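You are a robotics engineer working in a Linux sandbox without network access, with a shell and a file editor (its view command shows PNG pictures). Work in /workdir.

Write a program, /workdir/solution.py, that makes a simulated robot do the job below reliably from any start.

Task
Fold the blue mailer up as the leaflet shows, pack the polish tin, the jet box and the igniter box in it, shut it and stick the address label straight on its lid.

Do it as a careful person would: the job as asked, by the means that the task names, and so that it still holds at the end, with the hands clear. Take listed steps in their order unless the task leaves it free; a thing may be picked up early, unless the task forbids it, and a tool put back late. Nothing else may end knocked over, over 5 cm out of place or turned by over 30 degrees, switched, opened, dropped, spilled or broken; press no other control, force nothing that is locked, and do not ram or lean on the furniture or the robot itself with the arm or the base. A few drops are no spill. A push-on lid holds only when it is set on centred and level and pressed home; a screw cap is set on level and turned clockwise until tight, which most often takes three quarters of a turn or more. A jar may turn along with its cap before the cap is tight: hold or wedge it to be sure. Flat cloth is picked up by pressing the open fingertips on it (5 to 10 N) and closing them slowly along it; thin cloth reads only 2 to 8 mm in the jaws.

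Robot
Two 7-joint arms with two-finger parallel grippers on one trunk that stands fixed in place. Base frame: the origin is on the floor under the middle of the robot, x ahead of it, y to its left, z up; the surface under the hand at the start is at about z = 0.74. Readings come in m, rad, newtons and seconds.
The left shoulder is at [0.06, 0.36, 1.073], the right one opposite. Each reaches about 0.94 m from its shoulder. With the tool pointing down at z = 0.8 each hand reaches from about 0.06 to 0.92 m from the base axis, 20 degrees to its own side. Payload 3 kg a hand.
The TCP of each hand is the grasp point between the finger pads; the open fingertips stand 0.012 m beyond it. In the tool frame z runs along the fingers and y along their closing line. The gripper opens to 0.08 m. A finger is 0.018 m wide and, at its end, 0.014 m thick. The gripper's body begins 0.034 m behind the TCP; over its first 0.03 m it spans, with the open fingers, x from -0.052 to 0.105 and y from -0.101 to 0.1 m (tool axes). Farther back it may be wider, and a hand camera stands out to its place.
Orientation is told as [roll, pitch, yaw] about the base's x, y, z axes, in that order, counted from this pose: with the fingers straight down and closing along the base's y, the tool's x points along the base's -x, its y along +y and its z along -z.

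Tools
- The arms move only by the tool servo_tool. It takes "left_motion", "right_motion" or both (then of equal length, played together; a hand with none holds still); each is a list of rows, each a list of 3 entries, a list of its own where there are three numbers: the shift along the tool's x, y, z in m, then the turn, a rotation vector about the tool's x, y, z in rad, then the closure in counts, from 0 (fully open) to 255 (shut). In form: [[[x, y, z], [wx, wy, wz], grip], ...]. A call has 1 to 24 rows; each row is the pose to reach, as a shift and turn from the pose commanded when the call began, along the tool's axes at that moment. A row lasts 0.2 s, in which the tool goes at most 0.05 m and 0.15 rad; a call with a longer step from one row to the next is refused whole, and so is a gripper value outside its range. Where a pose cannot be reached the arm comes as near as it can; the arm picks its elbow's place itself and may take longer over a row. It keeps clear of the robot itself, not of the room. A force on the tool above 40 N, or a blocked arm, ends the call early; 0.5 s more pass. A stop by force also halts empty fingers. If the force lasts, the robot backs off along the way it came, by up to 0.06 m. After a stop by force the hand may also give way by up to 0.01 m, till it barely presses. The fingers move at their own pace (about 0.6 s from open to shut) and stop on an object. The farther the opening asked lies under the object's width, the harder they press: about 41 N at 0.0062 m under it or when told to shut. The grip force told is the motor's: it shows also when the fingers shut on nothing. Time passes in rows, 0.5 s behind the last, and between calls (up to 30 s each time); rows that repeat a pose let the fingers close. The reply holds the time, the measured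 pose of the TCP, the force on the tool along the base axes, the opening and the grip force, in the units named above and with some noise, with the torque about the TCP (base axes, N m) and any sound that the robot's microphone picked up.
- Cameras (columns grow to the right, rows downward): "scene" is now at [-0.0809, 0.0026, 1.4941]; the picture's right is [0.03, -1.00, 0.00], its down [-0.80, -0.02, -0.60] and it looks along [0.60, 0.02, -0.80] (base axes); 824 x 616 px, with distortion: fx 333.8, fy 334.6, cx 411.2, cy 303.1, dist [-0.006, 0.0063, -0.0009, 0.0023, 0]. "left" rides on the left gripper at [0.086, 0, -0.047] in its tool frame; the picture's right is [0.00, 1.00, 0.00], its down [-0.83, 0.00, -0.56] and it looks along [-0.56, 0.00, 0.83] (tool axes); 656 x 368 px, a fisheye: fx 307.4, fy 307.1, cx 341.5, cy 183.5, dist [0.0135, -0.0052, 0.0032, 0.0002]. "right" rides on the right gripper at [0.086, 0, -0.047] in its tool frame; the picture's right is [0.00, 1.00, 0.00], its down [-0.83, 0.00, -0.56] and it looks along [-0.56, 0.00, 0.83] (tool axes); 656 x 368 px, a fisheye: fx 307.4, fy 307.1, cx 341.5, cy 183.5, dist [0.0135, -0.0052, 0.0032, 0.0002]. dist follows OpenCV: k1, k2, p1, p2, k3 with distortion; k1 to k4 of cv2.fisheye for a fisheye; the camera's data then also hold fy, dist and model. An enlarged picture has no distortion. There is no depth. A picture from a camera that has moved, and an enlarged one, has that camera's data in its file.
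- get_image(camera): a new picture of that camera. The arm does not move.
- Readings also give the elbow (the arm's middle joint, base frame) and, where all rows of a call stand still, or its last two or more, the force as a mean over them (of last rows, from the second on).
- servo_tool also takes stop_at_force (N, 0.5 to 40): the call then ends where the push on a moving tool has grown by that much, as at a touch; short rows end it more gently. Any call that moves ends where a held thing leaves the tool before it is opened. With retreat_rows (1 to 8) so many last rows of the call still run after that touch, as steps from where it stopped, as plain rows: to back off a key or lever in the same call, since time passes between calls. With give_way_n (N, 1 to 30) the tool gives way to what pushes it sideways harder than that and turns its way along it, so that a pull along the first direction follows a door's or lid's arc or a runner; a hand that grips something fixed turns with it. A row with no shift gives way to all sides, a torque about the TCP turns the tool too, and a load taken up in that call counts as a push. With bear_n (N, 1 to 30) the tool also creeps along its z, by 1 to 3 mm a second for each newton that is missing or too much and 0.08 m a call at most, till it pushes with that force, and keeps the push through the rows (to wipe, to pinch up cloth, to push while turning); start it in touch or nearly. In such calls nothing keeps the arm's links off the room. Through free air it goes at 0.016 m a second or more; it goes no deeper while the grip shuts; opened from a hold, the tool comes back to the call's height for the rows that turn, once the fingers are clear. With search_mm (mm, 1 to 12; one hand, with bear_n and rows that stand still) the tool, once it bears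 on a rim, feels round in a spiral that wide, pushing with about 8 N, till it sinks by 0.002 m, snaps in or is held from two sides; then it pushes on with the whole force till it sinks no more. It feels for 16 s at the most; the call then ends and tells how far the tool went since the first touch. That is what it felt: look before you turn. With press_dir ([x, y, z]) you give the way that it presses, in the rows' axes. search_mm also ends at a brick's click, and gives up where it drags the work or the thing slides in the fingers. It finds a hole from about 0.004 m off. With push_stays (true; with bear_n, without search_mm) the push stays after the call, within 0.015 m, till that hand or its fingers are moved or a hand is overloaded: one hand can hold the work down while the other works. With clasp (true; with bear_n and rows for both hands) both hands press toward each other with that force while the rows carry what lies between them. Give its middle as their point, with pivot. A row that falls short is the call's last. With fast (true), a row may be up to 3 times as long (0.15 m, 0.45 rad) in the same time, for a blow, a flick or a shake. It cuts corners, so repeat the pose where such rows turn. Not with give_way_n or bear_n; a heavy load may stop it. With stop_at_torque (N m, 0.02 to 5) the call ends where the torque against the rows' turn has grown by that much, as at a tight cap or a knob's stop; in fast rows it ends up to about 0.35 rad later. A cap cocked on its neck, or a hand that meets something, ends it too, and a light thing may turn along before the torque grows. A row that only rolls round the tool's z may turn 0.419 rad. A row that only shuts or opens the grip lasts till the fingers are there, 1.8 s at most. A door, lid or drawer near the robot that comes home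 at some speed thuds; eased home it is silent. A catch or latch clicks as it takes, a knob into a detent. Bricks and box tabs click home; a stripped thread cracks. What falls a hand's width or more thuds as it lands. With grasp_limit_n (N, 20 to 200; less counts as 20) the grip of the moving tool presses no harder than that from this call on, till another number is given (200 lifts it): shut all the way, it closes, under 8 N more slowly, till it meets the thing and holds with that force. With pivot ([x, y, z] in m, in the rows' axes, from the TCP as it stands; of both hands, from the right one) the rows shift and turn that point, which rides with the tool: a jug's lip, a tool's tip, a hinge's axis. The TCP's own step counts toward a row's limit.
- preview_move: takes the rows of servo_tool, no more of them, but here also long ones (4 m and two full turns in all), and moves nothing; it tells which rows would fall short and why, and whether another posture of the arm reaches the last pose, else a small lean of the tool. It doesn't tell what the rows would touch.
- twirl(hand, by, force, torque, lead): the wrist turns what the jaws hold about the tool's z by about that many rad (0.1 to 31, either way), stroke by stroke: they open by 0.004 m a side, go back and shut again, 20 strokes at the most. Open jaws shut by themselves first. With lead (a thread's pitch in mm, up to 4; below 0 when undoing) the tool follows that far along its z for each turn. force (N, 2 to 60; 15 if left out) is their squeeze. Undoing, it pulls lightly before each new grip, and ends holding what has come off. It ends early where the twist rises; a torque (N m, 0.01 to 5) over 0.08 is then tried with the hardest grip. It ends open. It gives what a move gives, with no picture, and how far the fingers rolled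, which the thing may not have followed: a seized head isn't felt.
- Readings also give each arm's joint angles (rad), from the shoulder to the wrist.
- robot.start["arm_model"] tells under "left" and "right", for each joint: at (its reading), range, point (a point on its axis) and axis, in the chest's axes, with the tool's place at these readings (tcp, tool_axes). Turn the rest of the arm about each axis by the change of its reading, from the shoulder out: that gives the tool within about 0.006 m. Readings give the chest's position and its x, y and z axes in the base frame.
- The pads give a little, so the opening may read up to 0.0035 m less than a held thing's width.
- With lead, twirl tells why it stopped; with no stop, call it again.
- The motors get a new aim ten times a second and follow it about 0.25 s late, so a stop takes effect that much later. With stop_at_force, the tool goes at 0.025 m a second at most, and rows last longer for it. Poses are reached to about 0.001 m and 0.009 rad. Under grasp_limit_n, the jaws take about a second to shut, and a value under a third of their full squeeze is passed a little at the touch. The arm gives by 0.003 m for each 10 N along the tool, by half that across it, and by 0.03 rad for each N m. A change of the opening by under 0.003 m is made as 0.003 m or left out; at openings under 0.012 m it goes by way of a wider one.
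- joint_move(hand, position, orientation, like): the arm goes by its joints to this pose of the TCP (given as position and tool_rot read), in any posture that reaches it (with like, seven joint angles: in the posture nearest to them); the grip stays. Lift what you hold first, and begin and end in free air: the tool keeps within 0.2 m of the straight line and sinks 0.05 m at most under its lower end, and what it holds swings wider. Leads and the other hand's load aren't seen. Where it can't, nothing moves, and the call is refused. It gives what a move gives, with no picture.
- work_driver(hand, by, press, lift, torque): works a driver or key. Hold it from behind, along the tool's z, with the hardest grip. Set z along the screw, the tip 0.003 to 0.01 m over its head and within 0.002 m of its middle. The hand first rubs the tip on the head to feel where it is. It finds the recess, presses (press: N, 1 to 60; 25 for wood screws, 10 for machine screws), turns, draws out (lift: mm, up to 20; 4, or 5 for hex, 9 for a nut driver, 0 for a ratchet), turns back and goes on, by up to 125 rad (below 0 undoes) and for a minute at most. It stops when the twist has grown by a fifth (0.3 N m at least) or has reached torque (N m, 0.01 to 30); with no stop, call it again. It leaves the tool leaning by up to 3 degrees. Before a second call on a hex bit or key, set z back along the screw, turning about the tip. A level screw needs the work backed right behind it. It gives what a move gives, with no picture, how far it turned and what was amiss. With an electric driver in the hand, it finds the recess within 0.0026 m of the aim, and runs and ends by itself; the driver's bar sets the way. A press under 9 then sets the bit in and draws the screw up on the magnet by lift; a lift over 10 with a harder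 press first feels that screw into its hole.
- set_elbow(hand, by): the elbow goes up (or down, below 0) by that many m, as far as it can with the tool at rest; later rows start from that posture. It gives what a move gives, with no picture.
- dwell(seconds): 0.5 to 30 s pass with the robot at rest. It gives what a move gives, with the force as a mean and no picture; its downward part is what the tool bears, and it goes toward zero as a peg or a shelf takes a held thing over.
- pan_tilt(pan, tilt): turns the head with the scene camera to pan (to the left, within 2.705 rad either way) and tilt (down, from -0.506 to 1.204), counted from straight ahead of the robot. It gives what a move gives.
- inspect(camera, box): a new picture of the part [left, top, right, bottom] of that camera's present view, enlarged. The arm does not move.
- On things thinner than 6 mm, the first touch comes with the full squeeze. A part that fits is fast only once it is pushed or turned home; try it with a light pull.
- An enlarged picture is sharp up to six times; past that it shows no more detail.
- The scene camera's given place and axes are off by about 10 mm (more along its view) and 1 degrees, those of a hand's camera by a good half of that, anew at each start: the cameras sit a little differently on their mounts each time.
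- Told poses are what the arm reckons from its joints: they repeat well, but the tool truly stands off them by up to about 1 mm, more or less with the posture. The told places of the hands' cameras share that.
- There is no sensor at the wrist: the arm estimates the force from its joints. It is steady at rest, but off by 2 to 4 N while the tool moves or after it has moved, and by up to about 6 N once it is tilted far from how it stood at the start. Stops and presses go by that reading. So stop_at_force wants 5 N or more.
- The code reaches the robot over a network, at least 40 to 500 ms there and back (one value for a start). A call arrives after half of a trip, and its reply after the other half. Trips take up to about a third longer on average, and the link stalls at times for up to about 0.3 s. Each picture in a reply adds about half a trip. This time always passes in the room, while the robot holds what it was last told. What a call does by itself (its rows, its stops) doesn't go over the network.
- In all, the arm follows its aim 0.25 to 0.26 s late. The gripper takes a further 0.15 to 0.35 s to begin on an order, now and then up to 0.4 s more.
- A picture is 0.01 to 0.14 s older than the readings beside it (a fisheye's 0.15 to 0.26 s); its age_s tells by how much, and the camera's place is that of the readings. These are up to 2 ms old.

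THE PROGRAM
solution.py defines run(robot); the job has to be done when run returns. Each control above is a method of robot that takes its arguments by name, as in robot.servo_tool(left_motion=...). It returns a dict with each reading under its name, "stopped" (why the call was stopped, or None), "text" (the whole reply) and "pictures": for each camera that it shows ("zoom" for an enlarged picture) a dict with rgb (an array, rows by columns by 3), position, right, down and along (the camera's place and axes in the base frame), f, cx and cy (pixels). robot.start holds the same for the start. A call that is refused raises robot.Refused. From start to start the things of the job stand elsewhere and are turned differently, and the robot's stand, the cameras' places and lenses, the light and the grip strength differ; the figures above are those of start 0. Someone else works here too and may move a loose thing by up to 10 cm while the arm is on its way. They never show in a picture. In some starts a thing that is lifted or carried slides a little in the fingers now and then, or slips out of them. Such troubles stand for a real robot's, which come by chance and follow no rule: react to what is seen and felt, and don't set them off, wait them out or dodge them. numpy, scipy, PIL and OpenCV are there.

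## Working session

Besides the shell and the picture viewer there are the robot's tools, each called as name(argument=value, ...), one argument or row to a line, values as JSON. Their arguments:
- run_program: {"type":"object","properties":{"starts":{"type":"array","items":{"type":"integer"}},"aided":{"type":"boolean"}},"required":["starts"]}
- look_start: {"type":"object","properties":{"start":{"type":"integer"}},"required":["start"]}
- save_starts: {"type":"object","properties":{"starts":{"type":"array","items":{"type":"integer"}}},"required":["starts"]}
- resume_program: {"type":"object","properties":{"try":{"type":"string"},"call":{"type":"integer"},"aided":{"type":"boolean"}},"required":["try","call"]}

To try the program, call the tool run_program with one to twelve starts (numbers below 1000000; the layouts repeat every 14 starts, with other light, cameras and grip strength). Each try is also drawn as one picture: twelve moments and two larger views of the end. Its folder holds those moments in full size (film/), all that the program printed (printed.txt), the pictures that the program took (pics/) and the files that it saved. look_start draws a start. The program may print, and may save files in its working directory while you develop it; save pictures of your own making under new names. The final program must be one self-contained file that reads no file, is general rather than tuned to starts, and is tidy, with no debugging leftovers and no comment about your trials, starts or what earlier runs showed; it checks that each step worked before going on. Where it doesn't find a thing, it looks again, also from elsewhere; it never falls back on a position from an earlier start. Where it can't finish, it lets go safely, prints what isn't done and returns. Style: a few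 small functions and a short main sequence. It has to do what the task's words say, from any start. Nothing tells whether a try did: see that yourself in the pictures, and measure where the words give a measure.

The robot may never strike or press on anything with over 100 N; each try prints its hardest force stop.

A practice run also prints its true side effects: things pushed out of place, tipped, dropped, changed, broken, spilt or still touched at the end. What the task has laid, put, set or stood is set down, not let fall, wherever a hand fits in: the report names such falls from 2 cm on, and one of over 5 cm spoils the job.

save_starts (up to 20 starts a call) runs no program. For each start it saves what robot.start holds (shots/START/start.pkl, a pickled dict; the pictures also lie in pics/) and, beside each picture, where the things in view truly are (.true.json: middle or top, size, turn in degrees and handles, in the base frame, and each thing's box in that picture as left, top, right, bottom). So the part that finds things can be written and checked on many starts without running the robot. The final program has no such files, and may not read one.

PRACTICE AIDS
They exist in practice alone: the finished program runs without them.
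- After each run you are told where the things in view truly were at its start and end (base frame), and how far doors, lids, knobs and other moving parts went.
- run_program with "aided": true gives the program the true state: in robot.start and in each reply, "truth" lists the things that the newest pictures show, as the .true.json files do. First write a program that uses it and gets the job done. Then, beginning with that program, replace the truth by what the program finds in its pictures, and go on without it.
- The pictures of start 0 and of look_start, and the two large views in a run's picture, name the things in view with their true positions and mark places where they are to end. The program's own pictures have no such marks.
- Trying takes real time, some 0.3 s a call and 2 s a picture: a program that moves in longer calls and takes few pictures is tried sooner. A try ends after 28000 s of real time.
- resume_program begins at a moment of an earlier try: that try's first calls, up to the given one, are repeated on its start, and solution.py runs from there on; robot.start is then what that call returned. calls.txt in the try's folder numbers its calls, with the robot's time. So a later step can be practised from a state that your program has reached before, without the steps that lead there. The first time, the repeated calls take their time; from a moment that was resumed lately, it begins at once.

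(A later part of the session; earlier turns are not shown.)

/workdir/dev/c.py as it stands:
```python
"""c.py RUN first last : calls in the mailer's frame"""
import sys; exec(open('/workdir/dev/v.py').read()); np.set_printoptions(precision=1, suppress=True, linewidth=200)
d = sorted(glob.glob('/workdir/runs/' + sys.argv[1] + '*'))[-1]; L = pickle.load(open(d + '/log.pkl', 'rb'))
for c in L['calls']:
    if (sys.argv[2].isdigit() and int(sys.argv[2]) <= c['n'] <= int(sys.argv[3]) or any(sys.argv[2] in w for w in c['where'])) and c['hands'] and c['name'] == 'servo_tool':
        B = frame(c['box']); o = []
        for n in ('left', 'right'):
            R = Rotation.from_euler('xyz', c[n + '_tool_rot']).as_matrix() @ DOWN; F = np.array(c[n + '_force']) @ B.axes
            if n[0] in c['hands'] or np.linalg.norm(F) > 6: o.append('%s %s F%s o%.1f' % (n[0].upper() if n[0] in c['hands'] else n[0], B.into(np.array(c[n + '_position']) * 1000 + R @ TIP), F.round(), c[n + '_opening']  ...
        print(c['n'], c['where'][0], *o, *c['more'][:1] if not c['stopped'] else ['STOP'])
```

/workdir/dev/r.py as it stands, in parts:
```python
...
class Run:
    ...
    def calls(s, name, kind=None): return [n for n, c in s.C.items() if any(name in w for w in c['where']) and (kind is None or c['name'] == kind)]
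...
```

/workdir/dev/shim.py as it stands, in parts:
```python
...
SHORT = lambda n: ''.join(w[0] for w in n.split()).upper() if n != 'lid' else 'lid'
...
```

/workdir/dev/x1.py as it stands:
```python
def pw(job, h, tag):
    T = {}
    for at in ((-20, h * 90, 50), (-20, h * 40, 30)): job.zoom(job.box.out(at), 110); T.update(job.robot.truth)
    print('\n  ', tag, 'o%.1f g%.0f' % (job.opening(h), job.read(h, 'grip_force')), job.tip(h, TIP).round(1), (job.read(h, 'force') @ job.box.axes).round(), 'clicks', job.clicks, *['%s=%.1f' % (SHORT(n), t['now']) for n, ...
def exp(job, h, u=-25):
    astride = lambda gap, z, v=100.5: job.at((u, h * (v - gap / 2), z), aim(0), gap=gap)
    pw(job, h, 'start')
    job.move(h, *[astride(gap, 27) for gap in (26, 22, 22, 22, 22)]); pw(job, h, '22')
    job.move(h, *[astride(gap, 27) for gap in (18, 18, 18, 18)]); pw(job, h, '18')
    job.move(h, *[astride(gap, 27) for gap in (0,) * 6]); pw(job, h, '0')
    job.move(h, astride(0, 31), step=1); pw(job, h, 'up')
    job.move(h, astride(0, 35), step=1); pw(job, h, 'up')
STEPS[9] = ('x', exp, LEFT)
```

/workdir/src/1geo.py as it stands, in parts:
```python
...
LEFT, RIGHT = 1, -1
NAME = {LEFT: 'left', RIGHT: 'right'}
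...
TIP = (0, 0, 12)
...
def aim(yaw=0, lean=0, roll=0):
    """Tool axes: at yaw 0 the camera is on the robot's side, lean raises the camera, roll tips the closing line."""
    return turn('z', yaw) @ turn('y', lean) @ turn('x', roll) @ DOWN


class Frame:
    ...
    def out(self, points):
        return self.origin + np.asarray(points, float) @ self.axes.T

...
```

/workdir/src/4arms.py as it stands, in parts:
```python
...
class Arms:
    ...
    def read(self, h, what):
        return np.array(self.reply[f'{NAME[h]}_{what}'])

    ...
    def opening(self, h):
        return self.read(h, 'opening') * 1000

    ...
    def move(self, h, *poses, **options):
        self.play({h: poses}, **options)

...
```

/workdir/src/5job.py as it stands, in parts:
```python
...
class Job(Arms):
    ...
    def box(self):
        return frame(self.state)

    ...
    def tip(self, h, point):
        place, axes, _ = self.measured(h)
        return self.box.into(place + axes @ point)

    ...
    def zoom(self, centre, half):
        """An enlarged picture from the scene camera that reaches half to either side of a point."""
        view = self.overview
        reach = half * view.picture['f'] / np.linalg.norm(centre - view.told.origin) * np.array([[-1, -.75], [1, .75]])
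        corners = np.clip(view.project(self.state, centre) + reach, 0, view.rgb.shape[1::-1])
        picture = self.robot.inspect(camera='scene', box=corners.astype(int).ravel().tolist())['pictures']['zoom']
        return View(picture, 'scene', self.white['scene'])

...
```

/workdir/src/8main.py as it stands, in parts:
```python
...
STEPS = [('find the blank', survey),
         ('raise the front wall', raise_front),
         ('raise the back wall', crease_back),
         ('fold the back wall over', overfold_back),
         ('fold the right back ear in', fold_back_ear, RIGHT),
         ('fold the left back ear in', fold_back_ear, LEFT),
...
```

resume_program(
  try="092_start22",
  call=169,
  aided=true,
)

```text
start 22: the program ran to its end; ended at 358 s after 17 calls; force stops 0; side effects: kit box flap is still touched; kit box left side is still touched; kit box left inner is still touched; picture: runs/093_start22/film.png
truly, at the start (base frame, m): blue mailer middle [0.366, -0.165, 0.741], turned -91.0 degrees; polish tin middle [0.499, 0.216, 0.757], turned -106.0 degrees; blue mailer inside top [0.37, -0.165, 0.743], turned -91.0 degrees; jet box middle [0.342, 0.302, 0.757], turned -25.0 degrees; igniter box middle [0.422, 0.239, 0.757], turned -110.0 degrees; address label middle [0.431, -0.508, 0.815], turned -104.0 degrees; blue mailer right back ear middle [0.456, -0.289, 0.741], turned to 0.0 degrees (shut 90.0, open 0.0); blue mailer right lid wing middle [0.55, -0.278, 0.741], turned to 0.0 degrees (shut 90.0, open 0.0); blue mailer right outer wall middle [0.364, -0.295, 0.741], turned to 0.0 degrees (shut 90.0, open 0.0); blue mailer right wall top middle [0.364, -0.33, 0.741], turned to 0.0 degrees (shut 90.0, open 0.0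); blue mailer right inner wall middle [0.363, -0.364, 0.741], turned to 0.0 degrees (shut 90.0, open 0.0); spares board middle [0.429, 0.236, 0.744], turned -106.0 degrees; blue mailer back wall middle [0.459, -0.166, 0.741], turned to -0.0 degrees (shut 90.0, open 0.0); blue mailer lid middle [0.55, -0.168, 0.741], turned to -0.0 degrees (shut 90.0, open 0.0); label feeder middle [0.465, -0.517, 0.777], turned -104.0 degrees; blue mailer right front ear middle [0.272, -0.286, 0.741], turned to -0.0 degrees (shut 90.0, open 0.0)
truly, at the end (base frame, m): blue mailer middle [0.462, -0.099, 0.745], turned -92.0 degrees; polish tin middle [0.499, 0.216, 0.757], turned -106.0 degrees; blue mailer inside top [0.466, -0.099, 0.746], turned -92.0 degrees; jet box middle [0.342, 0.302, 0.757], turned -25.0 degrees; igniter box middle [0.422, 0.239, 0.757], turned -110.0 degrees; address label middle [0.431, -0.508, 0.815], turned -104.0 degrees; blue mailer left front ear middle [0.43, -0.003, 0.779], turned to 89.6 degrees (shut 90.0, open 0.0); blue mailer left inner wall middle [0.466, -0.007, 0.78], turned to 105.7 degrees (shut 90.0, open 0.0); blue mailer left outer wall middle [0.466, -0.001, 0.778], turned to 89.8 degrees (shut 90.0, open 0.0); blue mailer left wall top middle [0.467, -0.005, 0.81], turned to 74.5 degrees (shut 90.0, open 0.0); blue mailer tuck flap middle [0.525, -0.104, 0.954], turned to -0.5 degrees (shut 90.0, open 0.0); blue mailer left back ear middle [0.501, -0.006, 0.776], turned to 89.6 degrees (shut 90.0, open 0.0); blue mailer front wall middle [0.399, -0.097, 0.777], turned to 86.0 degrees (shut 90.0, open 0.0); blue mailer lid middle [0.526, -0.103, 0.866], turned to 4.3 degrees (shut 90.0, open 0.0); blue mailer right lid wing middle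 [0.522, -0.213, 0.865], turned to 0.4 degrees (shut 90.0, open 0.0); blue mailer left lid wing middle [0.53, 0.007, 0.869], turned to 0.1 degrees (shut 90.0, open 0.0)
truly, parts that move: blue mailer right back ear turns from 90 (shut) to 0 (open) degrees: 0 at the start, -0.2 to 171.3 on the way, 89.1 at the end; blue mailer right lid wing turns from 90 (shut) to 0 (open) degrees: 0 at the start, 0 to 0.5 on the way, 0.4 at the end; blue mailer right outer wall turns from 90 (shut) to 0 (open) degrees: 0 at the start, -0.1 to 1.6 on the way, 0.1 at the end; blue mailer right wall top turns from 90 (shut) to 0 (open) degrees: 0 at the start, -0.9 to 0 on the way, -0.8 at the end; blue mailer right inner wall turns from 90 (shut) to 0 (open) degrees: 0 at the start, 0 to 1.1 on the way, 0.9 at the end; blue mailer back wall turns from 90 (shut) to 0 (open) degrees: -0 at the start, -0 to 88.2 on the way, 88.2 at the end; blue mailer lid turns from 90 (shut) to 0 (open) degrees: -0 at the start, -0.2 to 8.8 on the way, 4.3 at the end; blue mailer right front ear turns from 90 (shut) to 0 (open) degrees: -0 at the start, -36.5 to 169 on the way, 90.3 at the end
 #9@169
   start o30.6 g1 [-25.4  85.7  26.7] [ 1. -1.  2.] clicks 0 BW=87.9 FW=86.1 LBE=90.4 LFE=90.2 LIW=53.5 LW=90.1 LWT=98.2
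   22 o23.2 g3 [-25.   88.8  27. ] [-1. -1.  1.] clicks 0 BW=88.2 FW=86.1 LBE=90.0 LFE=89.5 LIW=62.2 LW=89.7 LWT=98.0
   18 o21.7 g12 [-24.9  90.2  27.2] [-0. -4.  2.] clicks 0 FW=86.1 LBE=89.5 LFE=89.5 LIW=66.8 LW=89.1 LWT=95.2
   0 o17.9 g20 [-24.2  97.   29.7] [ 1. -8.  6.] clicks 0 FW=86.0 LBE=89.5 LFE=89.4 LIW=83.5 LW=89.0 LWT=83.5
   up o16.1 g16 [-24.8  98.1  31.5] [-0. -7.  2.] clicks 0 FW=86.0 LBE=89.5 LFE=89.4 LIW=90.6 LW=89.1 LWT=78.7
   up o9.1 g26 [-25.3  99.8  34.5] [-0. -4. -1.] clicks 0 FW=86.0 LBE=89.6 LFE=89.6 LIW=105.7 LW=89.8 LWT=74.5The mailer is folded, packed, shut and labelled.
```

```bash
cd /workdir; cat > dev/x0.py <<'E'
def pw(job, h, tag):
    T = {}
    for at in ((-20, h * 90, 50),): job.zoom(job.box.out(at), 110); T.update(job.robot.truth)
    print('\n  ', tag, 'o%.1f g%.0f' % (job.opening(h), job.read(h, 'grip_force')), job.tip(h, TIP).round(1), (job.read(h, 'force') @ job.box.axes).round(), 'clicks', job.clicks, *['%s=%.1f' % (SHORT(n), t['now']) for n, t in sorted(T.items()) if 'now' in t and (NAME[h] in n and 'wall' in n)], end='')
E
cat dev/x0.py > dev/x1.py; cat >> dev/x1.py <<'E'
def exp(job, h, u=-25):
    astride = lambda width, z, gap: job.at((u, h * (100 - width / 2), z), aim(0), gap=gap)
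    for _ in range(6):
        width = min(job.opening(h), 20)
        job.move(h, *[astride(width + 3, 24, width + 3)] * 3, *[astride(width - 4, z, 0) for z in (24, 24, 24, 25, 26, 27, 28)])
        pw(job, h, 'pulse')
        if job.opening(h) < 10.5: break
    job.move(h, astride(9, 21, 0), step=1.5); pw(job, h, 'load')
    job.move(h, *[astride(9, 21, 13)] * 4); pw(job, h, 'loose')
    job.move(h, astride(9, 16, 13), step=1); pw(job, h, 'press')
    job.move(h, astride(9, 12.5, 13), step=1); pw(job, h, 'press')
STEPS[9] = ('x', exp, LEFT)
E
./build resume=092_start22:9 call=169 upto=9 extra=dev/x1.py
```

```text
resume 092_start22 call 169
```

resume_program(
  try="092_start22",
  call=169,
  aided=true,
)

```text
start 22: the program ran to its end; ended at 360 s after 12 calls; force stops 0; side effects: kit box flap is still touched; kit box left side is still touched; kit box left inner is still touched; kit box left roll is still touched; picture: runs/094_start22/film.png
truly, at the start (base frame, m): blue mailer middle [0.366, -0.165, 0.741], turned -91.0 degrees; polish tin middle [0.499, 0.216, 0.757], turned -106.0 degrees; blue mailer inside top [0.37, -0.165, 0.743], turned -91.0 degrees; jet box middle [0.342, 0.302, 0.757], turned -25.0 degrees; igniter box middle [0.422, 0.239, 0.757], turned -110.0 degrees; address label middle [0.431, -0.508, 0.815], turned -104.0 degrees; blue mailer right back ear middle [0.456, -0.289, 0.741], turned to 0.0 degrees (shut 90.0, open 0.0); blue mailer right lid wing middle [0.55, -0.278, 0.741], turned to 0.0 degrees (shut 90.0, open 0.0); blue mailer right outer wall middle [0.364, -0.295, 0.741], turned to 0.0 degrees (shut 90.0, open 0.0); blue mailer right wall top middle [0.364, -0.33, 0.741], turned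 to 0.0 degrees (shut 90.0, open 0.0); blue mailer right inner wall middle [0.363, -0.364, 0.741], turned to 0.0 degrees (shut 90.0, open 0.0); spares board middle [0.429, 0.236, 0.744], turned -106.0 degrees; blue mailer back wall middle [0.459, -0.166, 0.741], turned to -0.0 degrees (shut 90.0, open 0.0); blue mailer lid middle [0.55, -0.168, 0.741], turned to -0.0 degrees (shut 90.0, open 0.0); label feeder middle [0.465, -0.517, 0.777], turned -104.0 degrees; blue mailer right front ear middle [0.272, -0.286, 0.741], turned to -0.0 degrees (shut 90.0, open 0.0)
truly, at the end (base frame, m): blue mailer middle [0.464, -0.104, 0.741], turned -92.0 degrees; polish tin middle [0.499, 0.216, 0.757], turned -106.0 degrees; blue mailer inside top [0.468, -0.104, 0.743], turned -92.0 degrees; jet box middle [0.342, 0.302, 0.757], turned -25.0 degrees; igniter box middle [0.422, 0.239, 0.757], turned -110.0 degrees; address label middle [0.431, -0.508, 0.815], turned -104.0 degrees; blue mailer left front ear middle [0.43, -0.008, 0.774], turned to 89.5 degrees (shut 90.0, open 0.0); blue mailer left inner wall middle [0.467, -0.014, 0.776], turned to 103.6 degrees (shut 90.0, open 0.0); blue mailer left outer wall middle [0.467, -0.005, 0.773], turned to 89.6 degrees (shut 90.0, open 0.0); blue mailer left wall top middle [0.467, -0.008, 0.806], turned to 71.4 degrees (shut 90.0, open 0.0); blue mailer tuck flap middle [0.524, -0.105, 0.952], turned to -1.5 degrees (shut 90.0, open 0.0); blue mailer left back ear middle [0.502, -0.009, 0.773], turned to 89.5 degrees (shut 90.0, open 0.0); blue mailer front wall middle [0.4, -0.102, 0.773], turned to 85.9 degrees (shut 90.0, open 0.0); blue mailer lid middle [0.526, -0.105, 0.864], turned to 4.3 degrees (shut 90.0, open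 0.0); blue mailer right lid wing middle [0.523, -0.216, 0.865], turned to 0.4 degrees (shut 90.0, open 0.0); blue mailer left lid wing middle [0.529, 0.005, 0.865], turned to 0.1 degrees (shut 90.0, open 0.0)
truly, parts that move: blue mailer right back ear turns from 90 (shut) to 0 (open) degrees: 0 at the start, 0 to 0 on the way, 0 at the end; blue mailer right lid wing turns from 90 (shut) to 0 (open) degrees: 0 at the start, 0 to 0.4 on the way, 0.4 at the end; blue mailer right outer wall turns from 90 (shut) to 0 (open) degrees: 0 at the start, 0 to 0 on the way, 0 at the end; blue mailer right wall top turns from 90 (shut) to 0 (open) degrees: 0 at the start, 0 to 0 on the way, 0 at the end; blue mailer right inner wall turns from 90 (shut) to 0 (open) degrees: 0 at the start, 0 to 0 on the way, 0 at the end; blue mailer back wall turns from 90 (shut) to 0 (open) degrees: -0 at the start, -0 to 87.9 on the way, 87.9 at the end; blue mailer lid turns from 90 (shut) to 0 (open) degrees: -0 at the start, -0 to 5.5 on the way, 4.3 at the end; blue mailer right front ear turns from 90 (shut) to 0 (open) degrees: -0 at the start, -0 to -0 on the way, -0 at the end
 #9@169
   pulse o15.4 g17 [-24.7  91.9  27. ] [-2. -0. -0.] clicks 0 LIW=97.2 LW=90.3 LWT=73.5
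   pulse o9.1 g26 [-25.   94.3  26. ] [-0.  2. -2.] clicks 0 LIW=110.7 LW=90.0 LWT=69.4
   load o9.1 g26 [-25.2  94.7  25.7] [-5.  3. 12.] clicks 0 LIW=110.7 LW=90.0 LWT=69.3
   loose o13.5 g1 [-25.2  94.2  26.1] [ 1. -1.  2.] clicks 0 LIW=104.8 LW=89.6 LWT=70.4
   press o13.3 g1 [-24.5  93.6  22.6] [-2.  0. 17.] clicks 0 LIW=104.6 LW=89.6 LWT=70.6
   press o13.5 g1 [-24.4  93.6  22.5] [-6.  3. 26.] clicks 0 LIW=103.6 LW=89.6 LWT=71.4The mailer is folded, packed, shut and labelled.
```

```bash
cd /workdir; cat dev/x0.py > dev/x1.py; cat >> dev/x1.py <<'E'
def exp(job, h, u=-25):
    astride = lambda width, z, gap: job.at((u, h * (100 - width / 2), z), aim(0), gap=gap)
    for _ in range(6):
        width = min(job.opening(h), 20)
        job.move(h, *[astride(width + 3, 23, width + 3)] * 3, *[astride(max(width - 4, 9), 23, 0)] * 6)
        pw(job, h, 'pulse')
        if job.opening(h) < 10.5: break
    z = job.tip(h, TIP)[2]
    job.move(h, astride(9, z - 7, 0), astride(9, 12.5, 13), astride(9, 12.5, 13), step=.8); pw(job, h, 'load')
STEPS[9] = ('x', exp, LEFT)
E
./build resume=092_start22:9 call=169 upto=9 extra=dev/x1.py
```

```text
resume 092_start22 call 169
```

resume_program(
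  try="092_start22",
  call=169,
  aided=true,
)

```text
start 22: the program ran to its end; ended at 360 s after 8 calls; force stops 0; side effects: kit box flap is still touched; kit box left roll is still touched; picture: runs/095_start22/film.png
truly, at the start (base frame, m): blue mailer middle [0.366, -0.165, 0.741], turned -91.0 degrees; polish tin middle [0.499, 0.216, 0.757], turned -106.0 degrees; blue mailer inside top [0.37, -0.165, 0.743], turned -91.0 degrees; jet box middle [0.342, 0.302, 0.757], turned -25.0 degrees; igniter box middle [0.422, 0.239, 0.757], turned -110.0 degrees; address label middle [0.431, -0.508, 0.815], turned -104.0 degrees; blue mailer right back ear middle [0.456, -0.289, 0.741], turned to 0.0 degrees (shut 90.0, open 0.0); blue mailer right lid wing middle [0.55, -0.278, 0.741], turned to 0.0 degrees (shut 90.0, open 0.0); blue mailer right outer wall middle [0.364, -0.295, 0.741], turned to 0.0 degrees (shut 90.0, open 0.0); blue mailer right wall top middle [0.364, -0.33, 0.741], turned to 0.0 degrees (shut 90.0, open 0.0); blue mailer right inner wall middle [0.363, -0.364, 0.741], turned to 0.0 degrees (shut 90.0, open 0.0); spares board middle [0.429, 0.236, 0.744], turned -106.0 degrees; blue mailer back wall middle [0.459, -0.166, 0.741], turned to -0.0 degrees (shut 90.0, open 0.0); blue mailer lid middle [0.55, -0.168, 0.741], turned to -0.0 degrees (shut 90.0, open 0.0); label feeder middle [0.465, -0.517, 0.777], turned -104.0 degrees; blue mailer right front ear middle [0.272, -0.286, 0.741], turned to -0.0 degrees (shut 90.0, open 0.0)
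truly, at the end (base frame, m): blue mailer middle [0.464, -0.104, 0.741], turned -91.0 degrees; polish tin middle [0.499, 0.216, 0.757], turned -106.0 degrees; blue mailer inside top [0.468, -0.104, 0.743], turned -91.0 degrees; jet box middle [0.342, 0.302, 0.757], turned -25.0 degrees; igniter box middle [0.422, 0.239, 0.757], turned -110.0 degrees; address label middle [0.431, -0.508, 0.815], turned -104.0 degrees; blue mailer left front ear middle [0.431, -0.009, 0.773], turned to 90.3 degrees (shut 90.0, open 0.0); blue mailer left inner wall middle [0.466, -0.013, 0.773], turned to 90.3 degrees (shut 90.0, open 0.0); blue mailer left outer wall middle [0.466, -0.006, 0.773], turned to 90.4 degrees (shut 90.0, open 0.0); blue mailer left wall top middle [0.466, -0.01, 0.805], turned to 89.0 degrees (shut 90.0, open 0.0); blue mailer tuck flap middle [0.524, -0.106, 0.952], turned to -1.4 degrees (shut 90.0, open 0.0); blue mailer left back ear middle [0.501, -0.01, 0.773], turned to 90.2 degrees (shut 90.0, open 0.0); blue mailer front wall middle [0.401, -0.103, 0.773], turned to 87.6 degrees (shut 90.0, open 0.0); blue mailer lid middle [0.526, -0.106, 0.864], turned to 3.7 degrees (shut 90.0, open 0.0); blue mailer right lid wing middle [0.523, -0.216, 0.865], turned to 0.4 degrees (shut 90.0, open 0.0); blue mailer back wall middle [0.526, -0.106, 0.773], turned to 88.0 degrees (shut 90.0, open 0.0)
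truly, parts that move: blue mailer right back ear turns from 90 (shut) to 0 (open) degrees: 0 at the start, 0 to 0 on the way, 0 at the end; blue mailer right lid wing turns from 90 (shut) to 0 (open) degrees: 0 at the start, 0 to 0.4 on the way, 0.4 at the end; blue mailer right outer wall turns from 90 (shut) to 0 (open) degrees: 0 at the start, 0 to 0 on the way, 0 at the end; blue mailer right wall top turns from 90 (shut) to 0 (open) degrees: 0 at the start, 0 to 0 on the way, 0 at the end; blue mailer right inner wall turns from 90 (shut) to 0 (open) degrees: 0 at the start, 0 to 0 on the way, 0 at the end; blue mailer back wall turns from 90 (shut) to 0 (open) degrees: -0 at the start, -0 to 88.1 on the way, 88 at the end; blue mailer lid turns from 90 (shut) to 0 (open) degrees: -0 at the start, -0 to 4.3 on the way, 3.7 at the end; blue mailer right front ear turns from 90 (shut) to 0 (open) degrees: -0 at the start, -0 to -0 on the way, -0 at the end
 #9@169
   pulse o19.6 g24 [-24.5  90.2  24.7] [-1. -2.  6.] clicks 0 LIW=81.0 LW=89.6 LWT=84.6
   pulse o13.1 g21 [-25.3  92.6  23.8] [0. 1. 4.] clicks 0 LIW=103.8 LW=90.4 LWT=70.1
   pulse o9.1 g26 [-24.8  94.9  22.9] [-1. -1. -0.] clicks 0 LIW=101.4 LW=89.7 LWT=78.9
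   load o13.1 g0 [-24.3  93.2  20.7] [-3.  1. 19.] clicks 2 LIW=90.3 LW=90.4 LWT=89.0The mailer is folded, packed, shut and labelled.
```

```bash
cd /workdir; cat runs/092_start18/printed.txt | cut -c1-900; echo; cat runs/092_start15/printed.txt | cut -c1-700; python3 - <<'E'
exec(open('/workdir/dev/r.py').read())
for r in ('092_start15','092_start18'):
    R=Run(r)
    for n,c in R.C.items():
        if c.get('stopped') and 'left the tool' not in c['stopped']:
            print(r,n,c['where'][:3],c['stopped'][:200])
E
```

```text
 #0@0 (522 86 -10)  #1@19   FW32; #2@38 (479 57 2)  FW51 BW26; #3@64   BW62; #4@78   BW45 RBE90; #5@93   BW45 LBE90;
 #6@108   LFE-12 RFE-12 FW85; #7@122   FW84 LFE92; #8@138   FW55 RFE92; #9@153   BW90 LW88; #10@184   BW90 RW88; #11@209 (493 -1 2) ;
 #12@222  STOP 231 ['pick:879', 'pack:887'] stopped in row 3 (left hand): the force on the tool passed its limit at 40 
Trouble: stopped in row 3 (left hand): the force on the tool passed its limit at 40 N (the readings are from after the stop); the commanded pose is now the measured one
  ;  ; #13@263  ; #14@284  ; #15@304 (496 85 4) ; #16@317   LW96; #17@334  lid=42/92 lid42;Trouble: the lid stands at 42 degrees only
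  lid=42/92;Trouble: the tuck flap is not in the jaws
  lid=42/92;Trouble: the tuck flap is not in the jaws
Not done: shut the lid, stick the label on


 #0@0 (515 -117 -2)  #1@18   FW32; #2@37 (497 -53 1)  FW51 BW27; #3@63   BW61; #4@77   BW44 RBE92; #5@92   BW43 LBE91;
 #6@107 (502 -54 -1)  LFE-7 RFE-7 FW84; #7@121   FW82 LFE91; #8@136   FW84 RFE93; #9@150  STOP 155 ['press:399', 'hold:554'] stopped in row 2 (left hand): the force on the tool passed its limit at 40 
Trouble: stopped in row 2 (left hand): the force on the tool passed its limit at 40 N (the readings are from after the stop); the commanded pose is now the measured one
  ;   BW90 LW88; #10@196 (491 2 2) ;   BW90 RW89; #11@233 (491 -20 2) ;
 #12@246  ; #13@268  ; #14@289  ; #15@309 (494 0 2) ; #16@322   LW95; #17@339  SHORT 358 ['shut:973'] left at [-15.  10.  96.] for [-21.  11.  80.] [ 0.55  0.38  0.14  2.29 -0.02  0.39 -0.85] stops so far: 1, the hardest at 40 N
    every row is in reach
Trouble: the left hand fell short
 (394 10 -9) ERR -106.0 5.6 z0.4 y-9.5 RW=0/103;Trouble: the mailer was moved
  ERR -105.8 5.7 z0.4 y-9.6 RW=0/103;Trouble: the mailer was moved
 force 32 at 362 let_go:1082
Not done: shut the lid, stick the label on
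092_start15 155 ['press:399', 'hold:554', 'hold_side:568'] stopped in row 2 (left hand): the force on the tool passed its limit at 40 N (the readings are from after the stop); the commanded pose is now the measured one
092_start18 231 ['pick:879', 'pack:887'] stopped in row 3 (left hand): the force on the tool passed its limit at 40 N (the readings are from after the stop); the commanded pose is now the measured one
```

```bash
cd /workdir; python3 dev/c.py 092_start15 152 156;  python3 dev/c.py 092_start18 229 231; python3 - <<'E'
exec(open('/workdir/dev/r.py').read())
R=Run('092_start18')
for n in (226,227,228,229): 
    t=(R.C[n]['truth'] or {}); print(n,R.C[n]['name'],{k:v for k,v in t.get('polish tin',{}).items() if k!='box'}, {k:v for k,v in t.get('spares board',{}).items() if k!='box'} if n==229 else '')
for r in ('089','092_start15','092_start18','092_start20','092_start22'):
    R=Run(r); o=[]
    for n in R.calls('press:','servo_tool'):
        z=[]
        for c in (R.C[n-1],R.C[n]):
            k='left' if 'l' in c['hands'] else 'right'; z+=[c[k+'_position'][2]*1000-740,c[k+'_force'][2]]
        o.append('%.1f/%.0f>%.1f/%.0f'%tuple(z))
    print(r,*o)
E
```

```text
153 hold:552 L [  5.  196.5  12.5] F[-0.  2.  2.] o80.0
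154 hold:553 L [  5.3 197.4   3.7] F[-0.  1.  2.] o80.0
155 press:399 L [  5.5 196.3   2.7] F[0. 1. 3.] o80.0 STOP
156 let_go:1080 R [ -49.7 -335.7  307.7] F[ 1. -1. -0.] o80.0
230 pick:878 L [-25.3 324.5  28.5] F[-1. -0.  0.] o71.6
231 pick:879 L [-25.3 324.6   8.9] F[-1. -0. -1.] o71.6 STOP
226 inspect {'name': 'polish tin', 'centre': [0.456, 0.322, 0.748], 'size': [0.054, 0.054, 0.017], 'yaw': 157.0, 'tilt': 0, 'foot_top_z': [0.74, 0.757]} 
227 servo_tool {} 
228 get_image {'name': 'polish tin', 'centre': [0.456, 0.322, 0.748], 'size': [0.054, 0.054, 0.017], 'yaw': 157.0, 'tilt': 0, 'foot_top_z': [0.74, 0.757]} 
229 inspect {'name': 'polish tin', 'centre': [0.456, 0.322, 0.748], 'size': [0.054, 0.054, 0.017], 'yaw': 157.0, 'tilt': 0, 'foot_top_z': [0.74, 0.757]} {'name': 'spares board', 'centre': [0.581, 0.412, 0.744], 'size': [0.13, 0.25, 0.009], 'yaw': -95.0, 'tilt': 0, 'foot_top_z': [0.74, 0.749]}
089 16.5/3>16.1/23 16.7/2>16.3/22 15.4/1>15.1/25 15.4/1>15.1/25
092_start15 17.9/0>17.5/20 18.2/-0>17.5/19 20.5/-0>17.8/18 15.7/1>14.9/22 15.5/1>14.9/23 17.5/0>16.3/24 16.9/0>16.5/24 17.1/0>16.6/22 15.5/2>14.9/22 16.1/2>15.1/3 16.1/0>14.8/23
092_start18 18.7/1>17.4/20 19.0/2>17.4/20 20.2/3>17.7/17 15.8/1>15.2/23 15.9/1>15.0/23 17.6/2>16.8/25 17.3/2>16.8/24 17.3/1>16.8/22 15.6/-1>15.1/23 15.5/-1>15.2/24
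092_start20 18.5/2>18.2/20 18.5/1>18.2/20 19.8/2>18.2/17 15.9/1>15.6/22 15.9/0>15.5/23 17.0/1>16.3/23 17.0/1>16.2/25 16.8/3>16.3/22 15.6/4>15.4/24 15.7/2>15.5/24
092_start22 17.6/3>17.3/20 17.8/0>17.3/20 19.1/2>17.4/18 15.4/4>15.1/22 15.4/4>15.2/24 16.7/4>16.3/23 16.8/2>16.3/23 16.8/1>16.3/23 15.3/4>15.1/24 15.3/3>15.1/23
```

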